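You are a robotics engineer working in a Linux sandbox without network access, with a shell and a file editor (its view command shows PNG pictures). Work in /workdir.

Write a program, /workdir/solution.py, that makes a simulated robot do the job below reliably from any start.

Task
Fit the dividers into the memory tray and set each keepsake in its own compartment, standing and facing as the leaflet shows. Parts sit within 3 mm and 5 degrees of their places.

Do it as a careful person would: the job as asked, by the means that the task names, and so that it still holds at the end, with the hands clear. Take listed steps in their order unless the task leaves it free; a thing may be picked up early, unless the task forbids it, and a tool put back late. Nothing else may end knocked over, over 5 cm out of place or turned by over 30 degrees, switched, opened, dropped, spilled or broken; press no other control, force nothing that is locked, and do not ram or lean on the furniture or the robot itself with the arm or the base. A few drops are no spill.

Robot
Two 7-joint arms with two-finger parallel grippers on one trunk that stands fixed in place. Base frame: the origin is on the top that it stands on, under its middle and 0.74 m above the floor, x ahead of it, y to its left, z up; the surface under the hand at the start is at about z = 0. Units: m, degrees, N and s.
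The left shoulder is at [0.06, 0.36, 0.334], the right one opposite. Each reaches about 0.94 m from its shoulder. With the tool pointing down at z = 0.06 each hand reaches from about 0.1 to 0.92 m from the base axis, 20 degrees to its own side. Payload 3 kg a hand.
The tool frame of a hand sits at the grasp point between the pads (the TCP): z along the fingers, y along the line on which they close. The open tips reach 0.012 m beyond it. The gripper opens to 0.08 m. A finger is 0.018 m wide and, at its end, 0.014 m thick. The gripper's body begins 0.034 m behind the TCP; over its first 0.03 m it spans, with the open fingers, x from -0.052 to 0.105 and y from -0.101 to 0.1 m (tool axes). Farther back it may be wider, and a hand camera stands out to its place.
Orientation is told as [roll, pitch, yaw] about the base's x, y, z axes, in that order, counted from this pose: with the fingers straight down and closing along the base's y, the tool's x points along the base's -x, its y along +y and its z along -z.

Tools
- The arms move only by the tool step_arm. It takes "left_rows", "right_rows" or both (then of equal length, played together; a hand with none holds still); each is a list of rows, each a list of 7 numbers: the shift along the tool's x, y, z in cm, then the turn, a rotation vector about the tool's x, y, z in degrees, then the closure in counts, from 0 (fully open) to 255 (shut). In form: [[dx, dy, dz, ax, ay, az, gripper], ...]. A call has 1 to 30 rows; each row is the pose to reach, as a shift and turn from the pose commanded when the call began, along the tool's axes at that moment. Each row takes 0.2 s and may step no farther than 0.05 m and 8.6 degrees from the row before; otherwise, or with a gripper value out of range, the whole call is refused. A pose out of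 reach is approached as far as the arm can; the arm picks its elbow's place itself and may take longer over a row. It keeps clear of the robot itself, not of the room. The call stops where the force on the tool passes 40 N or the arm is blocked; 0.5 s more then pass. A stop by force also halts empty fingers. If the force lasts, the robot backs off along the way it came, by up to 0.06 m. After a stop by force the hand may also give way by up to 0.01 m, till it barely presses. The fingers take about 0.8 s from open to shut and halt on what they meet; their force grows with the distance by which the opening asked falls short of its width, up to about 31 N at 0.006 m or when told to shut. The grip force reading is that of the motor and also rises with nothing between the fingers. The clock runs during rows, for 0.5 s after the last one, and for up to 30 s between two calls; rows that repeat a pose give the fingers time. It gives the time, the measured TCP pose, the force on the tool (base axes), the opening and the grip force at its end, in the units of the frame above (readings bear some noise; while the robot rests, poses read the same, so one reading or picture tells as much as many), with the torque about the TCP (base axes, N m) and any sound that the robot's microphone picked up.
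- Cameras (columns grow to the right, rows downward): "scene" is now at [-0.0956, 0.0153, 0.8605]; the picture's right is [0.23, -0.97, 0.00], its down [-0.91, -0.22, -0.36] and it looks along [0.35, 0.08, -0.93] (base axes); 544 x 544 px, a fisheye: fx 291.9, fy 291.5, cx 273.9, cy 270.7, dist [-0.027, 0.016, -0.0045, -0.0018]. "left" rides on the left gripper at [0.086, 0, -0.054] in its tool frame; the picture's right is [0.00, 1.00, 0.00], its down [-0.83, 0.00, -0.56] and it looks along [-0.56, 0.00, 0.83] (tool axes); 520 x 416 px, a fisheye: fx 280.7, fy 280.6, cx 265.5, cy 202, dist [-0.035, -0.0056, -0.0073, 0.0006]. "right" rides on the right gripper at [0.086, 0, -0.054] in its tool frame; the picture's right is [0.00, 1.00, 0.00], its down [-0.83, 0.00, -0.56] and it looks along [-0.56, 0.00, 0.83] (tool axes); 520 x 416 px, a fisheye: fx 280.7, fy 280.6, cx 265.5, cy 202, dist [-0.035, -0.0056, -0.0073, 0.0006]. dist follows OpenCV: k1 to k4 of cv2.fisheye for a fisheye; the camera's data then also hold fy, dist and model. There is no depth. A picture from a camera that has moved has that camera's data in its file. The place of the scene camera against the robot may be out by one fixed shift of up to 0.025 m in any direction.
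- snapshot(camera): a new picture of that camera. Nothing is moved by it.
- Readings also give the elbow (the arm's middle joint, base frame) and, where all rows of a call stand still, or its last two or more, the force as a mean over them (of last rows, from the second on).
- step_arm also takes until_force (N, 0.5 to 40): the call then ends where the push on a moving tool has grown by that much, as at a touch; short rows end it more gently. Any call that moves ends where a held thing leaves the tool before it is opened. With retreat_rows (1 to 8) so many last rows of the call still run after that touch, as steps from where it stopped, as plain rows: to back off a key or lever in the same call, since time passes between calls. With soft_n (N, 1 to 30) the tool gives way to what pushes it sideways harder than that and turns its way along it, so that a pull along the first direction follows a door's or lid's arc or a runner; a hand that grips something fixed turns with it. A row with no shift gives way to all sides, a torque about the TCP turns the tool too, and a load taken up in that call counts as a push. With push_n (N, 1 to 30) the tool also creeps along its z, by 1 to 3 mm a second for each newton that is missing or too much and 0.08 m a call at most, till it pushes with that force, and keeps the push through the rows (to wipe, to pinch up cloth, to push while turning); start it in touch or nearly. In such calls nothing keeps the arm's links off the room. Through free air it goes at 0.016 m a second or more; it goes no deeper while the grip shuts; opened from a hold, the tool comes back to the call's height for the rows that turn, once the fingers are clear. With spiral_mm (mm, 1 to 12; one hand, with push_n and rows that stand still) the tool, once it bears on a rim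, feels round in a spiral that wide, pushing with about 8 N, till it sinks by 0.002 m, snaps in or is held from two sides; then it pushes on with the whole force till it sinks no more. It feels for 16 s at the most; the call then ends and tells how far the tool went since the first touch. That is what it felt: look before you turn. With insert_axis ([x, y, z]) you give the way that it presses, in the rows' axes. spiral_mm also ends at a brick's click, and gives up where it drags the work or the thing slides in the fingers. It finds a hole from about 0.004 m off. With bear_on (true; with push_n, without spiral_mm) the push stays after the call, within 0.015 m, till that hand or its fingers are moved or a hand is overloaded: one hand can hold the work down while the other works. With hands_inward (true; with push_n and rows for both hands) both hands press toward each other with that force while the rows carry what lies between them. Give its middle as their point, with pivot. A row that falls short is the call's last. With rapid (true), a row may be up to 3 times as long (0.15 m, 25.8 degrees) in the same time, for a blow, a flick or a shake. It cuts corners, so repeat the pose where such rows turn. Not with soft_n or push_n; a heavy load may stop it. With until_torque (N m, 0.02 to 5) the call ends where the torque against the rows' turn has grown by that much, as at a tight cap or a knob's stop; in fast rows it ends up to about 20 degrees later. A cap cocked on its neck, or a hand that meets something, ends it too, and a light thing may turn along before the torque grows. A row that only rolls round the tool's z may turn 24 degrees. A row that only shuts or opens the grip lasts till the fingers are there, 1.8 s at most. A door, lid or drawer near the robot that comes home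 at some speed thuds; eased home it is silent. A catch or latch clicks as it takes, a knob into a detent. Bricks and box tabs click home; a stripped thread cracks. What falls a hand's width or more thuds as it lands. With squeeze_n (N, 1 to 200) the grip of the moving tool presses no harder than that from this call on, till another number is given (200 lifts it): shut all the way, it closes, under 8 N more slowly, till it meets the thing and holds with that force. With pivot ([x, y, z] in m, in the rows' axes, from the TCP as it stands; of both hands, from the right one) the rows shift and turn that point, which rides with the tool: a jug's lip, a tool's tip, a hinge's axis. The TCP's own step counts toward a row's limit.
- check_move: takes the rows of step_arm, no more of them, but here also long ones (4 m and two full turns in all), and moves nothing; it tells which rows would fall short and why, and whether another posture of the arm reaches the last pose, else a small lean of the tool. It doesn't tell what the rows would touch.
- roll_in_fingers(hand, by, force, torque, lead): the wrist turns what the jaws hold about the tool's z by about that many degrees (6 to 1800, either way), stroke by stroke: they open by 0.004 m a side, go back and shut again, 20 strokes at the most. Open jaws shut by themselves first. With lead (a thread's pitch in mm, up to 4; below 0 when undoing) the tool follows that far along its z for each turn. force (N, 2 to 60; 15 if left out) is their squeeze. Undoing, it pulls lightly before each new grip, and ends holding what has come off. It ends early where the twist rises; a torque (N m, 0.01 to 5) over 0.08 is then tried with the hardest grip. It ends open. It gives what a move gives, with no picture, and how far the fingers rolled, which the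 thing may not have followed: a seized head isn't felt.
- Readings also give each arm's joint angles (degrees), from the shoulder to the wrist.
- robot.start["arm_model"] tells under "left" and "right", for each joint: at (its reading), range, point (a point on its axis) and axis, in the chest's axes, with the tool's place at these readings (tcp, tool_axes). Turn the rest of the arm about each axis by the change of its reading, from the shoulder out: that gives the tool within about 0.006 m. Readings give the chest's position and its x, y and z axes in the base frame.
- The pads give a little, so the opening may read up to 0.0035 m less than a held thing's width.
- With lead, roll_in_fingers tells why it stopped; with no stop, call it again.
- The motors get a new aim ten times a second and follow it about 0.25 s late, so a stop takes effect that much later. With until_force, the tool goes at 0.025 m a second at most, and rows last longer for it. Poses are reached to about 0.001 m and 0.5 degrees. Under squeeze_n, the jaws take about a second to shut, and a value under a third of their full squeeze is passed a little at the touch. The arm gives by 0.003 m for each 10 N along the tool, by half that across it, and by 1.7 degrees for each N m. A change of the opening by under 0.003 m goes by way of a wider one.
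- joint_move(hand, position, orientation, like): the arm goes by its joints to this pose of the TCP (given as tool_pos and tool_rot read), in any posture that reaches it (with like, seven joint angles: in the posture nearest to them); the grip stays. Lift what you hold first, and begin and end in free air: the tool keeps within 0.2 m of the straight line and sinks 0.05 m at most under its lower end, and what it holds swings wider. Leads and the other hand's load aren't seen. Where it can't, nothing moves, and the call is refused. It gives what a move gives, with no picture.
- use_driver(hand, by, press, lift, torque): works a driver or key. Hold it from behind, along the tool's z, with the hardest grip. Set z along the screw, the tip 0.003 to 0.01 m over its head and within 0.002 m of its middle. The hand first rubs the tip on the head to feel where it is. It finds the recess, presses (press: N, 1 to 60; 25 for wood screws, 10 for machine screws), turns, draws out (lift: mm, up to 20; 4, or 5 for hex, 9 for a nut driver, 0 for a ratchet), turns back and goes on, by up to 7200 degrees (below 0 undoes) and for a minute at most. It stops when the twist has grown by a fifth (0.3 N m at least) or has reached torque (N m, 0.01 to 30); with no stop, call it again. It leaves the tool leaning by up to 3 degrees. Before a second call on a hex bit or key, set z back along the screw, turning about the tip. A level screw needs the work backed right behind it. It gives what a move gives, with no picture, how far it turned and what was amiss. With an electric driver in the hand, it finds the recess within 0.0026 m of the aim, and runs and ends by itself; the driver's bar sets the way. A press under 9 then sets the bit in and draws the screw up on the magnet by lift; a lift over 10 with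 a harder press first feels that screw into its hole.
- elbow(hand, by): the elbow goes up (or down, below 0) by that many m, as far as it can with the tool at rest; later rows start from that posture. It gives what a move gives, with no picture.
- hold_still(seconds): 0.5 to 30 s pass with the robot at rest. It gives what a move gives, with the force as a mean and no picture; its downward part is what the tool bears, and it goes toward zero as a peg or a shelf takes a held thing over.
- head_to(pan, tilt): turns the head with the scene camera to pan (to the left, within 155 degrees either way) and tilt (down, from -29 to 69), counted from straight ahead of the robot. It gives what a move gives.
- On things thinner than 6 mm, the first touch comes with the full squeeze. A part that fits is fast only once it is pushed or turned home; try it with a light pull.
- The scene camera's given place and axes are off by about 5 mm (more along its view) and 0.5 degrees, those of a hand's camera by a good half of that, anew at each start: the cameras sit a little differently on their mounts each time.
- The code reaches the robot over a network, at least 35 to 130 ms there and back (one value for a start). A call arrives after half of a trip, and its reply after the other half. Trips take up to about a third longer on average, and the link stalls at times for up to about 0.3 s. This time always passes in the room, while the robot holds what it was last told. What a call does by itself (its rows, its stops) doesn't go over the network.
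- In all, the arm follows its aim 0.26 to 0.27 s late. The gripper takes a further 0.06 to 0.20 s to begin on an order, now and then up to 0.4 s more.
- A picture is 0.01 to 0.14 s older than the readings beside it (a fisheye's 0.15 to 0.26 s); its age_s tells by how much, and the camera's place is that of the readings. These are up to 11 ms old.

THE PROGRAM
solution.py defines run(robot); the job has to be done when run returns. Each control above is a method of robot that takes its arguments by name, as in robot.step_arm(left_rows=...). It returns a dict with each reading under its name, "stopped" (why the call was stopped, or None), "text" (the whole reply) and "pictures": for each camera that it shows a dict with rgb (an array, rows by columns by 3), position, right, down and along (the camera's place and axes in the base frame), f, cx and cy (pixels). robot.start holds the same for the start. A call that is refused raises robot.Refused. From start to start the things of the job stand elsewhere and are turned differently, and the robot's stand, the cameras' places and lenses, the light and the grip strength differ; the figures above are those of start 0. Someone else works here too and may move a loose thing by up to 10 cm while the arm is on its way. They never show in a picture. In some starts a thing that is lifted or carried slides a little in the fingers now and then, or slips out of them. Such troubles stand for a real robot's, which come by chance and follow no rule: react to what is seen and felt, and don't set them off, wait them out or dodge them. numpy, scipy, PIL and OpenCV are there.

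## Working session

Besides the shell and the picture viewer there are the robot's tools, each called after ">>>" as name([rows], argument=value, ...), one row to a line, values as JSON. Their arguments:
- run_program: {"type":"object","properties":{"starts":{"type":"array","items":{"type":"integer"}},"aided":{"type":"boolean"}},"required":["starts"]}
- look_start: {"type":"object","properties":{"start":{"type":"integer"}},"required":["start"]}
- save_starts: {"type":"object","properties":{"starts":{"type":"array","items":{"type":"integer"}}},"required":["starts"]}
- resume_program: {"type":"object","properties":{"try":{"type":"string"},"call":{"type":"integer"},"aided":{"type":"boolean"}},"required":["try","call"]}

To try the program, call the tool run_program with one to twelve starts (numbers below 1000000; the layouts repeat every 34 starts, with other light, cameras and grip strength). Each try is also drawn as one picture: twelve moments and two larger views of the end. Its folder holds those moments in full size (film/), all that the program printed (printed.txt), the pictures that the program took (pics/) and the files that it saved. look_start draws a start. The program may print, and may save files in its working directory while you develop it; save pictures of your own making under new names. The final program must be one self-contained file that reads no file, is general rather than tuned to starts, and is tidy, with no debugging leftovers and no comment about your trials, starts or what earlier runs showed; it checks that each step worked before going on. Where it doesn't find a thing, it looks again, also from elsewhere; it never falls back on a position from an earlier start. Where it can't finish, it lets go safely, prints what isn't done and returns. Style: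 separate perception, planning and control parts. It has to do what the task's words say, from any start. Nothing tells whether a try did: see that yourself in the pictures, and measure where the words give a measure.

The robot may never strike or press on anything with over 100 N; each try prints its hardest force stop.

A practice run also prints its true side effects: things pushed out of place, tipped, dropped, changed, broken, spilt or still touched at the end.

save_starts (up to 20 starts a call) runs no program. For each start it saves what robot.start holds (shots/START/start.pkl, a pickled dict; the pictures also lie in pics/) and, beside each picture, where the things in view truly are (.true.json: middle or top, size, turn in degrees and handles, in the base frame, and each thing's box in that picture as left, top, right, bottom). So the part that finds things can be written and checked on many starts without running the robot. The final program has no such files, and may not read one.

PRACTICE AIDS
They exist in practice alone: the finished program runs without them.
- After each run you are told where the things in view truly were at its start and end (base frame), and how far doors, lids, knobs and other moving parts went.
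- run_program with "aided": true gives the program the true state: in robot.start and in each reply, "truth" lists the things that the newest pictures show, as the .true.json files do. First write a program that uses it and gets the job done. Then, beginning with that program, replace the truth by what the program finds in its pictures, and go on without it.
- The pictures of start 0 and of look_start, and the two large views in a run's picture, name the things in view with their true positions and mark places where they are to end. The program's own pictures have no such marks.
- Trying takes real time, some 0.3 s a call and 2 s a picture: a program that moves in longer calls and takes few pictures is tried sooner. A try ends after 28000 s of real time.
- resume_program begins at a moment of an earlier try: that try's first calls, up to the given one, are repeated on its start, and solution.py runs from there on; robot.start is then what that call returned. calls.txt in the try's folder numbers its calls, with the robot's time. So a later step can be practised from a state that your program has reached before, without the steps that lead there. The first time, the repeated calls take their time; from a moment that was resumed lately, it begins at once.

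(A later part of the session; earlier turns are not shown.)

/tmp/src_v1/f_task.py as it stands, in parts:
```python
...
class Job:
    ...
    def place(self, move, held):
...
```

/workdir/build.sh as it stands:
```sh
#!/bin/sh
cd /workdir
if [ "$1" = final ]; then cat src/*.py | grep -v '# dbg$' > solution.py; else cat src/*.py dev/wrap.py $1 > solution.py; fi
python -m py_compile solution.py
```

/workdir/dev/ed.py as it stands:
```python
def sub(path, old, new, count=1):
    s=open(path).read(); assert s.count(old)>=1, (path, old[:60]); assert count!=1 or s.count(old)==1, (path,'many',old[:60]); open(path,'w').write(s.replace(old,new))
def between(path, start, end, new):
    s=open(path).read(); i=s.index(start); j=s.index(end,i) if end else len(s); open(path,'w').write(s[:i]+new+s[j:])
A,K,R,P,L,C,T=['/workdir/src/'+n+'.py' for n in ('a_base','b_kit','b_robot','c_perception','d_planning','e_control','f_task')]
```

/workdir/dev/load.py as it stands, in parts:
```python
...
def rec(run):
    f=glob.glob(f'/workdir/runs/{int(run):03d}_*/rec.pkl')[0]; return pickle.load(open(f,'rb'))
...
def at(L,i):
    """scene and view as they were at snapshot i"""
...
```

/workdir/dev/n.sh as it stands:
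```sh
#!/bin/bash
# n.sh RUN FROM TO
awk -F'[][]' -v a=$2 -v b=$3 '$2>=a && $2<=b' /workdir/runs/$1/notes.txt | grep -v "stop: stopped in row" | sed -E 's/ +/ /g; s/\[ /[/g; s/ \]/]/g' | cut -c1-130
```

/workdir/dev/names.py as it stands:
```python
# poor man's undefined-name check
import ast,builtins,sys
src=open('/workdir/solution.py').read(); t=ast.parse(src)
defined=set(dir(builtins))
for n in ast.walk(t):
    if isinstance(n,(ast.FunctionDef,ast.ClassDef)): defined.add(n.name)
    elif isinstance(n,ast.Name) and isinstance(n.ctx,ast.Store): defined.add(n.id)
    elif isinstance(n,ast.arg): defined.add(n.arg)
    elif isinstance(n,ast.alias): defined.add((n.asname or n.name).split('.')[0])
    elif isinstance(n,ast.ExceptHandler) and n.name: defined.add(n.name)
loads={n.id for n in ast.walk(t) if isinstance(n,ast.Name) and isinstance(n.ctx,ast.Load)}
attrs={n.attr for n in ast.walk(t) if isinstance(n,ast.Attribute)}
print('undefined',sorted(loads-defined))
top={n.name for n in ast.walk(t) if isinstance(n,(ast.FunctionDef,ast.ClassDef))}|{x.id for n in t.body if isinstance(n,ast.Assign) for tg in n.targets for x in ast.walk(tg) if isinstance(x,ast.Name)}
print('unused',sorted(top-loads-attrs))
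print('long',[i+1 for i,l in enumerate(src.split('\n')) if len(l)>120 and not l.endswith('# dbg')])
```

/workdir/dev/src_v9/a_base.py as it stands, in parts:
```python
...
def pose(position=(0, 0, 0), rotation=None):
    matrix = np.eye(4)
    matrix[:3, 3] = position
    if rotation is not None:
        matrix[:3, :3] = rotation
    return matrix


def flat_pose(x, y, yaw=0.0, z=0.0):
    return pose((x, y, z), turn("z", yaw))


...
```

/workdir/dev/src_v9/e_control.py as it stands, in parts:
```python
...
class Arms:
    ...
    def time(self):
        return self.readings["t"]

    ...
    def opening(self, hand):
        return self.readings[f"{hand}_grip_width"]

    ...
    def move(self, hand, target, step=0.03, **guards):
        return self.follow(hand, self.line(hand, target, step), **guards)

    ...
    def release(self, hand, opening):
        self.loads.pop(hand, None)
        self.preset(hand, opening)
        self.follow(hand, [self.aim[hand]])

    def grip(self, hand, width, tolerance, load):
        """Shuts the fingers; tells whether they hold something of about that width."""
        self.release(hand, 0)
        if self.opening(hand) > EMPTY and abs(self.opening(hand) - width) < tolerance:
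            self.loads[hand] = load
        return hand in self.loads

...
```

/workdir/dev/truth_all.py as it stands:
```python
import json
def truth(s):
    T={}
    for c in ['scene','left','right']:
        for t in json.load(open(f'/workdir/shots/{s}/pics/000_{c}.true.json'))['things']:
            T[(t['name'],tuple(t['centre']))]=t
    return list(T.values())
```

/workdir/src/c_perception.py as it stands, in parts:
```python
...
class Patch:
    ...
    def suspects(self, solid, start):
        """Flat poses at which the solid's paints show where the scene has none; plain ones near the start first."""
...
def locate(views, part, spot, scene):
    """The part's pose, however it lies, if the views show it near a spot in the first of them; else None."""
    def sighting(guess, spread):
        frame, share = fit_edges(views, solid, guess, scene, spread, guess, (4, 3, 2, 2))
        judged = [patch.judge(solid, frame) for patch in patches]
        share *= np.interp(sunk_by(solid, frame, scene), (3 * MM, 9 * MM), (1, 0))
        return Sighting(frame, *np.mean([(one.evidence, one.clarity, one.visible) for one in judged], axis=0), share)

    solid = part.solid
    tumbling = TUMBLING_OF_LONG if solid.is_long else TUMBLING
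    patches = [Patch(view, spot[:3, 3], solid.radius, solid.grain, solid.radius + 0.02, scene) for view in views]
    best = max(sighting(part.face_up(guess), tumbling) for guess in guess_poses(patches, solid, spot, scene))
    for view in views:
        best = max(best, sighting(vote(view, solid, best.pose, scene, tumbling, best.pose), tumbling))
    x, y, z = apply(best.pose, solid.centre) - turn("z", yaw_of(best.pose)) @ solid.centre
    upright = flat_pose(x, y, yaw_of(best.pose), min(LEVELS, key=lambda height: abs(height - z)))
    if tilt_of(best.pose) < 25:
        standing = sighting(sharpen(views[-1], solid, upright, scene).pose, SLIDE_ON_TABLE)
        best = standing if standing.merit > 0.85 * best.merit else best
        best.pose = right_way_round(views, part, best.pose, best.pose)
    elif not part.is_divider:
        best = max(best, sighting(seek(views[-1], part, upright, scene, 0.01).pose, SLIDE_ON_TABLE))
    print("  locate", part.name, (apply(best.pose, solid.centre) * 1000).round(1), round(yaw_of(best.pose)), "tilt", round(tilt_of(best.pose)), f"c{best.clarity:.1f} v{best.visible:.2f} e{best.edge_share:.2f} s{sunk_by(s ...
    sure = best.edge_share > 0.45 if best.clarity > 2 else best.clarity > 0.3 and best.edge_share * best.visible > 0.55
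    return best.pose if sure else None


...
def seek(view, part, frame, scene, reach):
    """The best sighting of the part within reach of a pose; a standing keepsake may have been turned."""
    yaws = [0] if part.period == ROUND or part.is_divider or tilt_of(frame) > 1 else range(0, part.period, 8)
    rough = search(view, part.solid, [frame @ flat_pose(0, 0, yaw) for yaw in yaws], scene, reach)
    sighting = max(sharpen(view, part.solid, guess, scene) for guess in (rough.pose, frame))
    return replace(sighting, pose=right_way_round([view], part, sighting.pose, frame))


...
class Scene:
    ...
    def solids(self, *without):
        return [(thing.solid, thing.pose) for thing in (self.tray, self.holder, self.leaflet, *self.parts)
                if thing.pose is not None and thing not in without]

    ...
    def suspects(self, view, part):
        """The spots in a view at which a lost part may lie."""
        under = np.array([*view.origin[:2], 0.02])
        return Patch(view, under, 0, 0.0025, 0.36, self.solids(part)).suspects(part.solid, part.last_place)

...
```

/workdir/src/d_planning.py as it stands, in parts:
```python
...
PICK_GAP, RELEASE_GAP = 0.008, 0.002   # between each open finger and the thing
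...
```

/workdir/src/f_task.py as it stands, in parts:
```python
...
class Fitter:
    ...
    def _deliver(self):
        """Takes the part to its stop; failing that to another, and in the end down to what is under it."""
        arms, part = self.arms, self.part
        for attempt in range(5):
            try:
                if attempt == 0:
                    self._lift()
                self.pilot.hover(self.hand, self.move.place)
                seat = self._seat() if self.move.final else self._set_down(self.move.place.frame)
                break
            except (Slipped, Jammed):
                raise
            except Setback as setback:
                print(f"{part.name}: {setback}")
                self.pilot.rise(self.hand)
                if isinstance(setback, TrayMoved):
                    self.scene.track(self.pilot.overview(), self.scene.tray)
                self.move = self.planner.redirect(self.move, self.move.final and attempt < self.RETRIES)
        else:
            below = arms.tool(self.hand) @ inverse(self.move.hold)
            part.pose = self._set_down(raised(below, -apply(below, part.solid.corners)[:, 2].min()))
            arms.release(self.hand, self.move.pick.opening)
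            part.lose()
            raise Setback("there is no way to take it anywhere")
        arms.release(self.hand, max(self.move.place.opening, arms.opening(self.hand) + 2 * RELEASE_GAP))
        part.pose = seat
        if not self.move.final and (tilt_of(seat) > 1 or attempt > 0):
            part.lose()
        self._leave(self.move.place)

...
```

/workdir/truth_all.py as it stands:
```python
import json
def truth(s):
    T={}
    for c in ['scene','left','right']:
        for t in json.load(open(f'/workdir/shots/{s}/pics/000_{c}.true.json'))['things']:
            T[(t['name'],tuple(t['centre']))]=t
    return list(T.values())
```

View /workdir/pics/m.png

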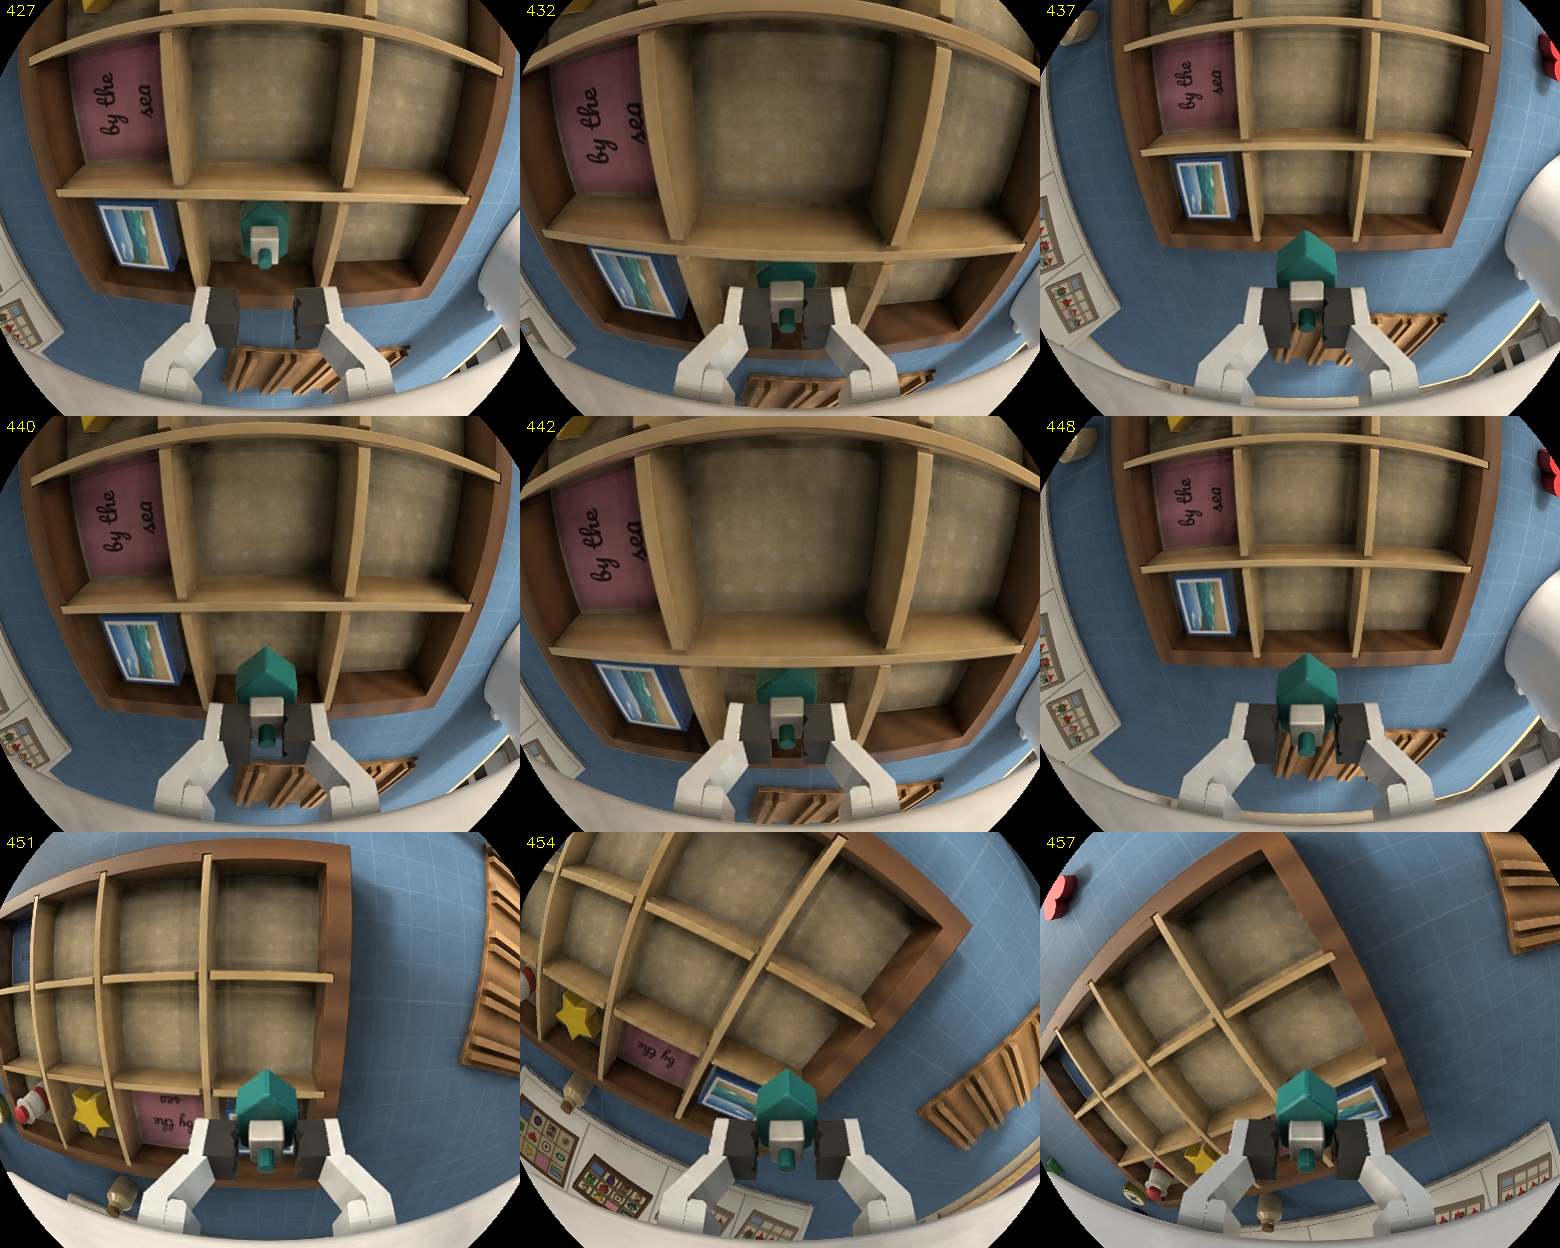

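```bash
cd /workdir/dev; export OMP_NUM_THREADS=1 OPENBLAS_NUM_THREADS=1; cat > t_rel.py <<'E'
import pickle,glob,numpy as np
rows=[]
for f in sorted(glob.glob('/workdir/runs/03[1-6]*/rec.pkl')):
    L=pickle.load(open(f,'rb')); last={'left':0,'right':0}; w={'left':0,'right':0}
    for i,(n,k,r) in enumerate(L):
        if n=='step_arm' and isinstance(r,dict):
            h='left' if 'left_rows' in k else 'right'; c=k[h+'_rows'][-1][6]
            if last[h]==255 and c<255 and len(k[h+'_rows'])==1 and w[h]>0.002:
                d=r[h+'_grip_width']*1000-80*(1-c/255); F=r[h+'_grasp_force']; rows.append((d,F))
                if d>0.9 or d<-1.5 or abs(F)>1: print(f[14:26],i,round(w[h]*1000,1),round(80*(1-c/255),1),round(d,1),F)
            last[h]=c; w[h]=r[h+'_grip_width']
rows=np.array(rows); print(len(rows),np.percentile(rows,[0,1,50,99,100],axis=0))
E
python t_rel.py | tail -30; dev/n.sh 036_start325 647 720
```

```text
031_start165 131 3.7 7.8 1.1 0.0
031_start168 175 3.0 7.8 1.0 0.0
032_start205 227 2.9 7.8 1.2 0.1
032_start208 124 3.3 7.8 1.0 0.1
032_start208 176 3.2 7.8 1.1 0.0
032_start208 275 3.4 7.8 1.0 0.1
032_start210 128 3.3 7.8 1.0 0.0
032_start223 274 3.6 7.8 1.2 0.0
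032_start237 411 20.3 26.0 1.0 0.1
033_start211 233 2.8 7.8 1.0 0.0
033_start211 385 3.4 7.8 1.0 0.1
033_start214 294 3.3 7.8 1.0 0.1
033_start220 194 3.2 7.8 1.0 0.0
033_start220 501 33.8 5.0 1.0 0.0
033_start225 123 3.2 7.8 1.0 0.1
033_start225 221 3.3 7.8 1.0 0.1
033_start225 585 23.5 28.5 -1.5 0.1
034_start300 293 3.6 7.8 1.0 0.0
034_start301 119 2.9 7.8 1.0 0.0
034_start309 387 3.2 7.8 1.0 0.1
035_start313 177 3.5 7.8 1.0 0.1
035_start313 279 3.4 7.8 1.0 0.1
035_start313 324 3.3 7.8 1.2 0.0
035_start316 371 3.1 7.8 1.0 0.1
036_start325 445 11.5 16.0 5.5 12.5
921 [[-1.54901961  0.        ]
 [-1.14313725  0.        ]
 [ 0.1         0.1       ]
 [ 0.95686275  0.2       ]
 [ 5.5        12.5       ]]bash: dev/n.sh: No such file or directory
```

```bash
cd /workdir; grep -n "^class Patch" src/c_perception.py; sed -n '/^class Patch/,/^class Outline/p' src/c_perception.py; cd dev; export OMP_NUM_THREADS=1; python v.py 036_start325:647-670
```

```text
176:class Patch:
class Patch:
    """The part of a view round a point, as evidence for each paint against the known scene."""

    def __init__(self, view, centre, radius, grain, reach, scene):
        self.view, self.step = view, max(grain, 0.7 * view.pixel_size(centre))
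        steepness = max(-unit(centre - view.origin)[2], 0.45)
        self.margin = int(np.ceil(reach / self.step))
        half = int(np.ceil(radius / steepness / self.step)) + self.margin
        self.size = 2 * half + 1
        ticks = np.arange(-half, half + 1) * self.step
        points = centre + np.stack(np.meshgrid(ticks, ticks, [0.0], indexing="ij"), axis=-1).reshape(-1, 3)
        pixels = view.project(points)
        self.points, self.rays = points, unit(points - view.origin)
        self.depth, behind, _ = view.trace(pixels, scene)
        costs = view.paint_costs(pixels)
        self.evidence = (costs[np.arange(len(costs)), behind][:, None] - costs).astype(np.float32)
        self.usable = view.usable(pixels) & (behind != HIDDEN)
        self.behind = behind
        self.evidence[~self.usable] = 0

    def render(self, solid, frame):
        """The paint that the solid would show in each cell; -1 where it doesn't show."""
        distance, face = solid.cast(apply(inverse(frame), self.view.origin), self.rays @ frame[:3, :3])
        return np.where(distance < self.depth + 1e-5, solid.paints[face], -1), np.isfinite(distance)

    def judge(self, solid, frame):
        paint, outline = self.render(solid, frame)
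        cells = np.flatnonzero((paint >= 0) & self.usable)
        total = float(self.evidence[cells, paint[cells]].sum())
        return Sighting(frame, total * self.step ** 2, total / max(len(cells), 1),
                        len(cells) / max(outline.sum(), 1))

    def slide(self, solid, frame):
        """The best sighting of the solid when it is shifted over the table."""
        shape, inner = (self.size, self.size), slice(self.margin, self.size - self.margin)
        paint = self.render(solid, frame)[0].reshape(shape)[inner, inner]
        scores = np.zeros((2 * self.margin + 1,) * 2, np.float32)
        for index in np.unique(paint[paint >= 0]):
            scores += cv2.matchTemplate(self.evidence[:, index].reshape(shape),
                                        (paint == index).astype(np.float32), cv2.TM_CCORR)
        cell = np.array(np.unravel_index(scores.argmax(), scores.shape)) - self.margin
        return scores.max(), pose((*cell * self.step, 0)) @ frame

    def weigh(self, solid, frames):
        """The evidence for the solid at each of many poses, as a mean over its surface."""
        points, faces = solid.skin
        sights = carried(frames, points) - self.view.origin
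        lengths = np.linalg.norm(sights, axis=-1)
        facing = -np.sum(sights * (solid.planes[faces, :3] @ np.swapaxes(frames[:, :3, :3], 1, 2)), axis=-1) / lengths
        corner = self.points[0] - self.view.origin
        cells = ((sights[..., :2] * corner[2] / sights[..., 2:] - corner[:2]) / self.step).round().astype(int)
        inside = np.all((cells >= 0) & (cells < self.size), axis=-1)
        cells = cells @ (self.size, 1) * inside
        shown = inside & (facing > 0) & (lengths < self.depth[cells] + 2 * MM)
        return np.mean(self.evidence[cells, solid.paints[faces]].clip(-3, 3) * facing * shown, axis=1)

    def suspects(self, solid, start):
        """Flat poses at which the solid's paints show where the scene has none; plain ones near the start first."""
        evidence = self.evidence[:, np.unique(solid.paints)].max(axis=1) * (self.behind != PAPER)
        spread, yaws = ((solid.radius / 2, 0.003), range(0, 180, 3)) if solid.is_long else ((0.007, 0.007), [0])
        ticks = self.step * np.arange(-(half := int(2 * spread[0] / self.step)), half + 1)
        offsets = np.stack(np.meshgrid(ticks, ticks, indexing="ij"), axis=-1)
        kernels = [np.exp(-np.sum((offsets @ turn("z", yaw)[:2, :2] / spread) ** 2, axis=-1) / 2) for yaw in yaws]
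        means = np.array([cv2.filter2D(evidence.reshape(self.size, self.size), -1, kernel / kernel.sum())
                          for kernel in kernels])
        best, turns = means.max(axis=0), means.argmax(axis=0).ravel()
        peaks = np.flatnonzero((best == ndimage.maximum_filter(best, 0.06 / self.step)) & (best > 0.7))
        peaks = peaks[np.argsort(np.linalg.norm(self.points[peaks] - start, axis=1) / 0.3 - np.log(best.flat[peaks]))]
        print("  suspects", [(*(self.points[k, :2] * 1000).round().astype(int).tolist(), round(float(best.ravel()[k]), 1)) for k in peaks])  # dbg
        return [pose(self.points[peak], turn("z", yaws[turns[peak]])) for peak in peaks]

    def best(self, solid, frames):
        _, frame = max((self.slide(solid, frame) for frame in frames), key=lambda found: found[0])
        return self.judge(solid, frame)


@dataclass
class Sighting:
    pose: np.ndarray
    evidence: float      # summed over the area
    clarity: float       # evidence for each cell, up to MISFIT
    visible: float       # the share of the thing that is in sight
    edge_share: float = 0.0   # the share of its edges that lie where they should

    @property
    def merit(self):
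        return self.evidence * self.edge_share

    def __gt__(self, other):
        return self.merit > other.merit


def hue_of(colours):
    logs = np.log(colours + DARK)
    return logs - logs.mean(axis=-1, keepdims=True)


class Outline:
7
```

View /workdir/pics/m.png

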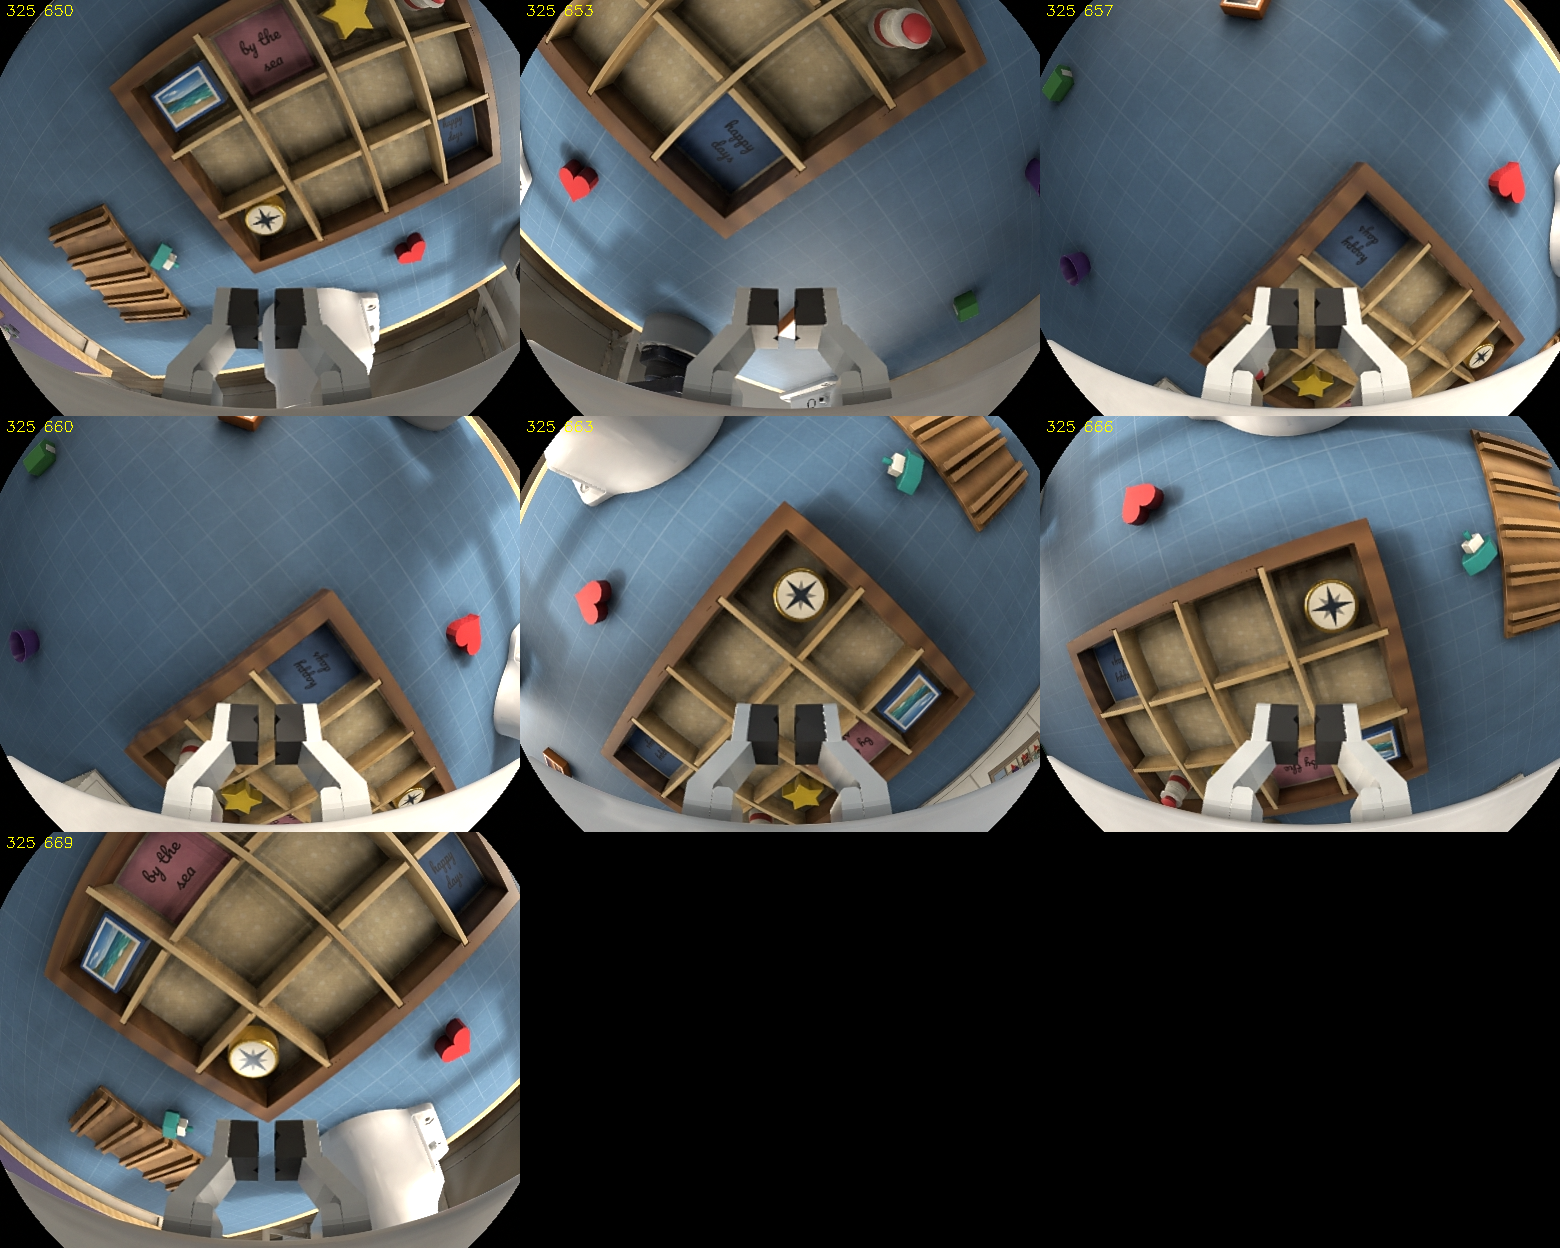

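```bash
cd /workdir/dev; export OMP_NUM_THREADS=1 OPENBLAS_NUM_THREADS=1; grep -n "^LEVELS" ../src/*.py; ./n.sh 036_start325 647 720 | grep susp; cat > t_cmp.py <<'E'
from load import *
L=pickle.load(open('/workdir/runs/036_start325/rec.pkl','rb'))
for i in (650,663,666,669):
    sc,v=at(L,i); p=sc.parts[9]
    for reach in (0.03,0.05):
        t=time.time(); s=seek(v,p,flat_pose(0.285,0.296,0,0.01),sc.solids(p),reach)
        print(i,reach,s.pose[:3,3]*1000,round(s.clarity,1),round(s.edge_share,2),round(s.visible,2),s.merit*1e3,round(time.time()-t,1))
E
python t_cmp.py; cat t_slips2.py | head -40; ls t_*.py
```

```text
../src/c_perception.py:11:LEVELS = np.array([0, GROOVE_FLOOR, FLOOR, RIB_TOP, RIM]) * MM   # the heights on which a thing may stand
[650] suspects [(256, 81, 4.1), (266, 303, 2.0), (296, 271, 1.9), (361, 303, 1.8), (359, 206, 2.0), (294, 183, 1.6), (401, 298, 1.
[682] suspects [(210, 82, 4.3), (268, 302, 2.0), (360, 205, 2.0), (405, 325, 1.5), (295, 175, 1.4), (358, 302, 1.2), (240, 242, 1.
[707] suspects [(260, 337, 3.1), (298, 270, 1.7), (295, 205, 1.7), (245, 272, 1.4), (358, 210, 1.4), (290, 450, 1.4), (295, 147, 1
650 0.03 [263.9874 321.3071  10.    ] 1.0 0.81 0.88 1.0093338024827132 0.4
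650 0.05 [263.9874 321.3071  10.    ] 1.0 0.81 0.88 1.0093338024827132 0.5
663 0.03 [263.3303 321.3619  10.    ] 1.3 0.96 1.0 1.3035104444024432 0.3
663 0.05 [263.3303 321.3619  10.    ] 1.3 0.96 1.0 1.3035104444024432 0.4
666 0.03 [263.1406 321.502   10.    ] 1.3 0.91 1.0 1.2621565386175146 0.4
666 0.05 [263.1406 321.502   10.    ] 1.3 0.91 1.0 1.2621565386175146 0.5
669 0.03 [263.6853 321.199   10.    ] 1.4 0.73 0.98 1.3446376426525273 0.4
669 0.05 [263.6853 321.199   10.    ] 1.4 0.73 0.98 1.3446376426525273 0.4
exec(open('/workdir/dev/load.py').read())
import re
tot=0
for d in sorted(glob.glob('/workdir/runs/0*')):
    if not os.path.exists(d+'/rec.pkl') or int(os.path.basename(d)[:3])<14: continue
    txt=open(d+'/notes.txt').read().split('\n'); tot+=1
    ev=[]
    for k,l in enumerate(txt):
        m=re.match(r'\[(\d+)\] ([a-z ]+): it slipped',l)
        if m and 'travel' not in l and not any('DROP' in q for q in txt[max(0,k-4):k]): ev.append((int(m[1]),m[2],k))
    if not ev: continue
    L=pickle.load(open(d+'/rec.pkl','rb'))
    for i,name,k in ev:
        g=[re.match(r'\[(\d+)\]',q)[1] for q in txt[:k] if 'gripped' in q]; h=[re.search('left|right',q)[0] for q in txt[:k] if re.match(r'\[\d+\] [a-z ]+ (left|right) ',q)][-1]
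        g=int(g[-1]); s=[j for j in snaps(L) if j<=i][-1]; b=L[s][2].get('belief')
        if not b: continue
        tray=b['poses'][0]
        j=next(j for j in range(g,i+1) if isinstance(L[j][2],dict) and (L[j][2].get(h+'_grip_width',1)<0.0012 or 'left the tool' in (L[j][2].get('stopped') or '')))
        p=np.array(L[j][2][h+'_tool_pos']); p0=np.array(L[g][2][h+'_tool_pos'])
        loc=[q for q in txt[k:] if 'locate' in q]
        land=np.array(re.search(r'\[([-\d. ]+)\]',loc[0].split('locate')[1])[1].split(),float)*MM if loc else None
        out=lambda q:round(1000*(np.abs(apply(inverse(tray),q)[:2])-TRAY.high[:2]).max())
        print(os.path.basename(d),name,L[j][0],'dt',round(L[j][2]['t']-L[g][2]['t'],1),'z',round(p[2]*1000),'moved',round(np.linalg.norm((p-p0)[:2])*1000),'outside',out(p),'landed',None if land is None else out(land))
    del L
print(tot)
t_305.py
t_309.py
t_325.py
t_bias.py
t_body.py
t_body2.py
t_bundle.py
t_cal.py
t_cam.py
t_cell.py
t_cmp.py
t_dig.py
t_div.py
t_drop.py
t_err.py
t_exam.py
t_fall.py
t_flip.py
t_flip2.py
t_furn.py
t_gap.py
t_hand.py
t_hang.py
t_hf.py
t_id.py
t_ik.py
t_ins.py
t_jm.py
t_loc.py
t_loc2.py
t_look.py
t_moved.py
t_p8.py
t_paint.py
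t_plan.py
t_probe.py
t_regrip.py
t_rel.py
t_right.py
t_search.py
t_see.py
t_seq.py
t_shape.py
t_shape2.py
t_slide.py
t_slip.py
t_slips2.py
t_stat.py
t_surv.py
t_table.py
t_tol.py
t_top.py
t_tray.py
t_wall.py
```

```bash
cd /workdir; diff -r dev/src_v9 src | head -150; cat dev/t_loc2.py
```

```text
diff -r dev/src_v9/b_kit.py src/b_kit.py
190c190,191
<         return [Grip(4, tips, x=x, cost=cost + more) for x, cost in places for tips, more in ((11, 0), (17, 7))]
---
>         return [Grip(4, tips, x=x, cost=cost + more)
>                 for x, cost in places for tips, more in ((11, 0), (17, 7), (20, 12))]
diff -r dev/src_v9/c_perception.py src/c_perception.py
593a594,608
>     def neighbours(self, part):
>         """What may be taken away to get at a part: loose keepsakes, the nearest first, or a short divider."""
>         if not part.is_divider and part not in self.loose():
>             divider = self.divider_beside(part)
>             return [divider] if divider.fitted else []
>         near = {np.linalg.norm(loose.centre - part.centre): loose for loose in self.loose()
>                 if loose is not part and loose.pose is not None}
>         return [near[distance] for distance in sorted(near) if distance < 0.14 + part.solid.radius]
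> 
>     def divider_beside(self, keepsake):
>         """The short divider next to a keepsake in the tray; of two, that on the side which is filled later."""
>         dividers = [part for part in self.parts if part.solid is SHORT_DIVIDER]
>         x = apply(inverse(self.tray.pose), keepsake.centre)[0]
>         return next((divider for divider in dividers if divider.place[0, 3] > x), dividers[-1])
> 
diff -r dev/src_v9/d_planning.py src/d_planning.py
227c227
<         for hold in level_holds(part, point, heading, lean, (9, 5, 2, -1, -6)):
---
>         for hold in level_holds(part, point, heading, lean, (9, 5, 2, -1, -6, -10, -13)):
467,472c467,470
<         neighbours = {np.linalg.norm(loose.centre - part.centre): loose for loose in self.scene.loose()
<                       if loose not in (part, *self.cleared) and loose.pose is not None}
<         for distance in sorted(neighbours):
<             if move is None and distance < 0.14 + part.solid.radius:
<                 move = self.staging(neighbours[distance])
<                 self.cleared.append(neighbours[distance])
---
>         for neighbour in self.scene.neighbours(part):
>             if move is None and neighbour not in self.cleared:
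>                 move = self.staging(neighbour)
>                 self.cleared.append(neighbour)
474a473,484
>     def way_out(self, part):
>         """The motion that drags a keepsake on the tray's floor, squared up, to where a divider is out; or None."""
>         scene, divider = self.scene, self.scene.divider_beside(part)
>         if not part.draggable or part in scene.loose() or divider.fitted or abs(wrap(tilt_of(part.pose), 180)) > 6:
>             return None
>         frame = inverse(scene.tray.pose) @ part.pose
>         (x, y), line = frame[:2, 3], divider.place[0, 3]
>         gap = flat_pose(line, y - wrap(y, PITCH * MM), -wrap(yaw_of(frame), 90))
>         if any(one.fitted and not one.is_divider and difference(one.place, gap)[0] < 0.04 for one in scene.parts):
>             gap = pose((0.022 * np.sign(x - line), 0, 0)) @ gap
>         return scene.tray.pose @ gap @ inverse(scene.tray.pose @ flat_pose(x, y))
> 
485c495,496
<         ways, frame = [], flat_pose(*part.pose[:2, 3], yaw_of(part.pose), part.pose[2, 3])
---
>         base = part.pose[2, 3] - part.solid.high[2] * (tilt_of(part.pose) > 90)
>         ways, frame = [], flat_pose(*part.pose[:2, 3], yaw_of(part.pose), base)
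diff -r dev/src_v9/f_task.py src/f_task.py
194a195
>             part.lose()   # they may have turned it over
199c200
<         part.pose = None
---
>         part.pose, part.fitted = None, False
237c238
<         if not self.move.final and tilt_of(seat) > 1:
---
>         if not self.move.final and (tilt_of(seat) > 1 or attempt > 0):
437c438,439
<         self.arms.move(self.hand, raised(tool, -0.003), 0.001, until_force=3)
---
>         deeper = min(0.003, apply(tool, FINGERS[1].corners)[:, 2].min() - 0.001)
>         self.arms.move(self.hand, raised(tool, -deeper), 0.001, until_force=3)
511,512c513,514
<     def nudge(self, part):
<         """Presses lightly on a keepsake in its compartment and drags it to its place."""
---
>     def _drag(self, hand, tool, motion, stop):
>         """Presses lightly on a keepsake, with the tool at this pose, and takes it along through a motion."""
513a516,526
>         arms.settle(hand, raised(tool, 0.005))
>         if not arms.feel(hand, raised(tool, -0.005), 0.0008, 2):
>             raise Setback("the fingertips don't feel it")
>         start = arms.aim[hand]
>         arms.follow(hand, [start, start, *arms.line(hand, motion @ start, 0.001), motion @ start], push_n=3)
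>         arms.move(hand, raised(arms.aim[hand], 0.01), 0.003)
>         arms.glide(hand, stop.hover)
> 
>     def nudge(self, part):
>         """Drags a keepsake that stands in its compartment to its place."""
>         scene = self.scene
516c529
<         if self.scene.follow_tray(view) and self.scene.examine(view, part) and self.scene.misfit(part) > 0.4:
---
>         if scene.follow_tray(view) and scene.examine(view, part) and scene.misfit(part) > 0.4:
518,525c531,541
<             arms.settle(hand, raised(frame @ hold, 0.005))
<             if not arms.feel(hand, raised(frame @ hold, -0.005), 0.0008, 2):
<                 raise Setback("the fingertips don't feel it")
<             start = arms.aim[hand]
<             goal = part.turned_like(self.scene.target(part), frame) @ inverse(frame) @ start
<             arms.follow(hand, [start, start, *arms.line(hand, goal, 0.001), goal], push_n=3)
<             arms.move(hand, raised(arms.aim[hand], 0.01), 0.003)
<             arms.glide(hand, stop.hover)
---
>             self._drag(hand, frame @ hold, part.turned_like(scene.target(part), frame) @ inverse(frame), stop)
>         return hand
> 
>     def dig_out(self, part):
>         """Drags a keepsake that has fallen into the tray to where the fingers fit round it."""
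>         motion = self.planner.way_out(part)
>         if motion is None:
>             raise Stuck("no hand can get at it")
>         hand, hold, stop = self._hover_over(part, 0, 0)
>         part.lose()
>         self._drag(hand, stop.frame @ hold, motion, stop)
540c556
<             raise Stuck("no hand can get at it")
---
>             return self.dig_out(part)
542c558,559
<         kind = KeepsakeFitter if not move.part.is_divider else DividerFitter if part.stands else FallenDividerFitter
---
>         moved = move.part
>         kind = KeepsakeFitter if not moved.is_divider else DividerFitter if moved.stands else FallenDividerFitter
591a609
>                 self.fit_dividers(SHORT_DIVIDER)   # one may have come out to free the keepsake
612c630,631
<     job.finish()
---
>     finally:
>         job.finish()
exec(open('/workdir/dev/load.py').read())
import re,io,contextlib
def case(f):
    name,line,packs=pickle.load(open(f,'rb'))
    sv=[at(p,0) for p in packs]; sc=sv[0][0]; views=[v for _,v in sv]
    part=[p for p in sc.parts if p.name==name and p.pose is None][0]
    with contextlib.redirect_stdout(io.StringIO()): spots=sc.suspects(views[0],part)
    aim=apply(views[-1].tool,CAMERA_PLACE+(0.18+part.solid.radius/2)*CAMERA_AXIS)
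    spot=min(spots,key=lambda s:np.linalg.norm(s[:3,3]-aim)) if len(views)>1 else spots[0]
    return sc,views,part,spot,line
if __name__=='__main__':
  for f in sorted(sum((glob.glob(f'/tmp/loc/{p}*') for p in sys.argv[1:]),[])):
    try: sc,views,part,spot,line=case(f)
    except Exception as e: print(f,e); continue
    b=io.StringIO()
    with contextlib.redirect_stdout(b): r=locate(views,part,spot,sc.solids(part))
    z=lambda s:re.sub(r' +',' ',s.split('locate ')[1].strip())
    old,new=z(line),z(b.getvalue())
    same=old.split(' c')[0]==new.split(' c')[0]
    print(os.path.basename(f)[:-4].replace('start',''),'OK' if r is not None else '--',new,'' if same else '   WAS '+old.split('[')[1],flush=True)
```

```bash
cd /workdir/dev; export OMP_NUM_THREADS=1 OPENBLAS_NUM_THREADS=1; cat > e4.py <<'E'
from ed import *
sub(P,"seek(views[-1], part, upright, scene, 0.01)","seek(views[-1], part, upright, scene, 0.035)")
sub(C,'''    def grip(self, hand, width''','''    def let_go(self, hand, opening):
        """Opens the fingers at least so far, and farther while they still squeeze something."""
        for _ in range(3):
            self.release(hand, max(opening, self.opening(hand) + 2 * RELEASE_GAP))
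            if self.readings[f"{hand}_grasp_force"] < 1:
                return

    def grip(self, hand, width''')
sub(T,"arms.release(self.hand, max(self.move.place.opening, arms.opening(self.hand) + 2 * RELEASE_GAP))","arms.let_go(self.hand, self.move.place.opening)")
E
python e4.py; ls /tmp/loc 2>/dev/null | wc -l; cat > t_cmp.py <<'E'
from load import *
L=pickle.load(open('/workdir/runs/036_start325/rec.pkl','rb'))
sv=[at(L,i) for i in (650,663,666,669)]; sc=sv[0][0]; p=sc.parts[9]; views=[v for _,v in sv]
sp=sc.suspects(views[0],p)
print(locate(views,p,sp[1],sc.solids(p)))
sv=[at(L,i) for i in (650,653,657,660)]; views=[v for _,v in sv]
print(locate(views,p,sp[0],sc.solids(p)))
E
python t_cmp.py | cut -c1-150; cd ..; ./build.sh final && python dev/names.py; ./build.sh dev/x18.py
```

```text
134
  suspects [(256, 81, 4.1), (359, 206, 2.0), (356, 123, 1.4), (294, 183, 1.6), (294, 138, 1.3), (296, 271, 1.9), (266, 303, 2.0), (361, 303, 1.8), (40
  locate compass [363.1 210.5  17.4] -39 tilt 169 c0.9 v0.25 e0.58 s3.0 4
None
  locate compass [296.6 135.7  26.1] 105 tilt 106 c0.4 v0.58 e0.67 s1.6 4
None
undefined []
unused ['__gt__', '__init__', 'run']
long []
```

```bash
cd /workdir/dev; export OMP_NUM_THREADS=1 OPENBLAS_NUM_THREADS=1; sed -i 's/sp\[1\]/sp[6]/' t_cmp.py; python t_cmp.py | grep locate | cut -c1-150
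```

```text
  locate compass [285.1 296.1  22. ] 77 tilt 171 c1.5 v0.69 e0.56 s1.7 4
  locate compass [296.6 135.7  26.1] 105 tilt 106 c0.4 v0.58 e0.67 s1.6 4
```

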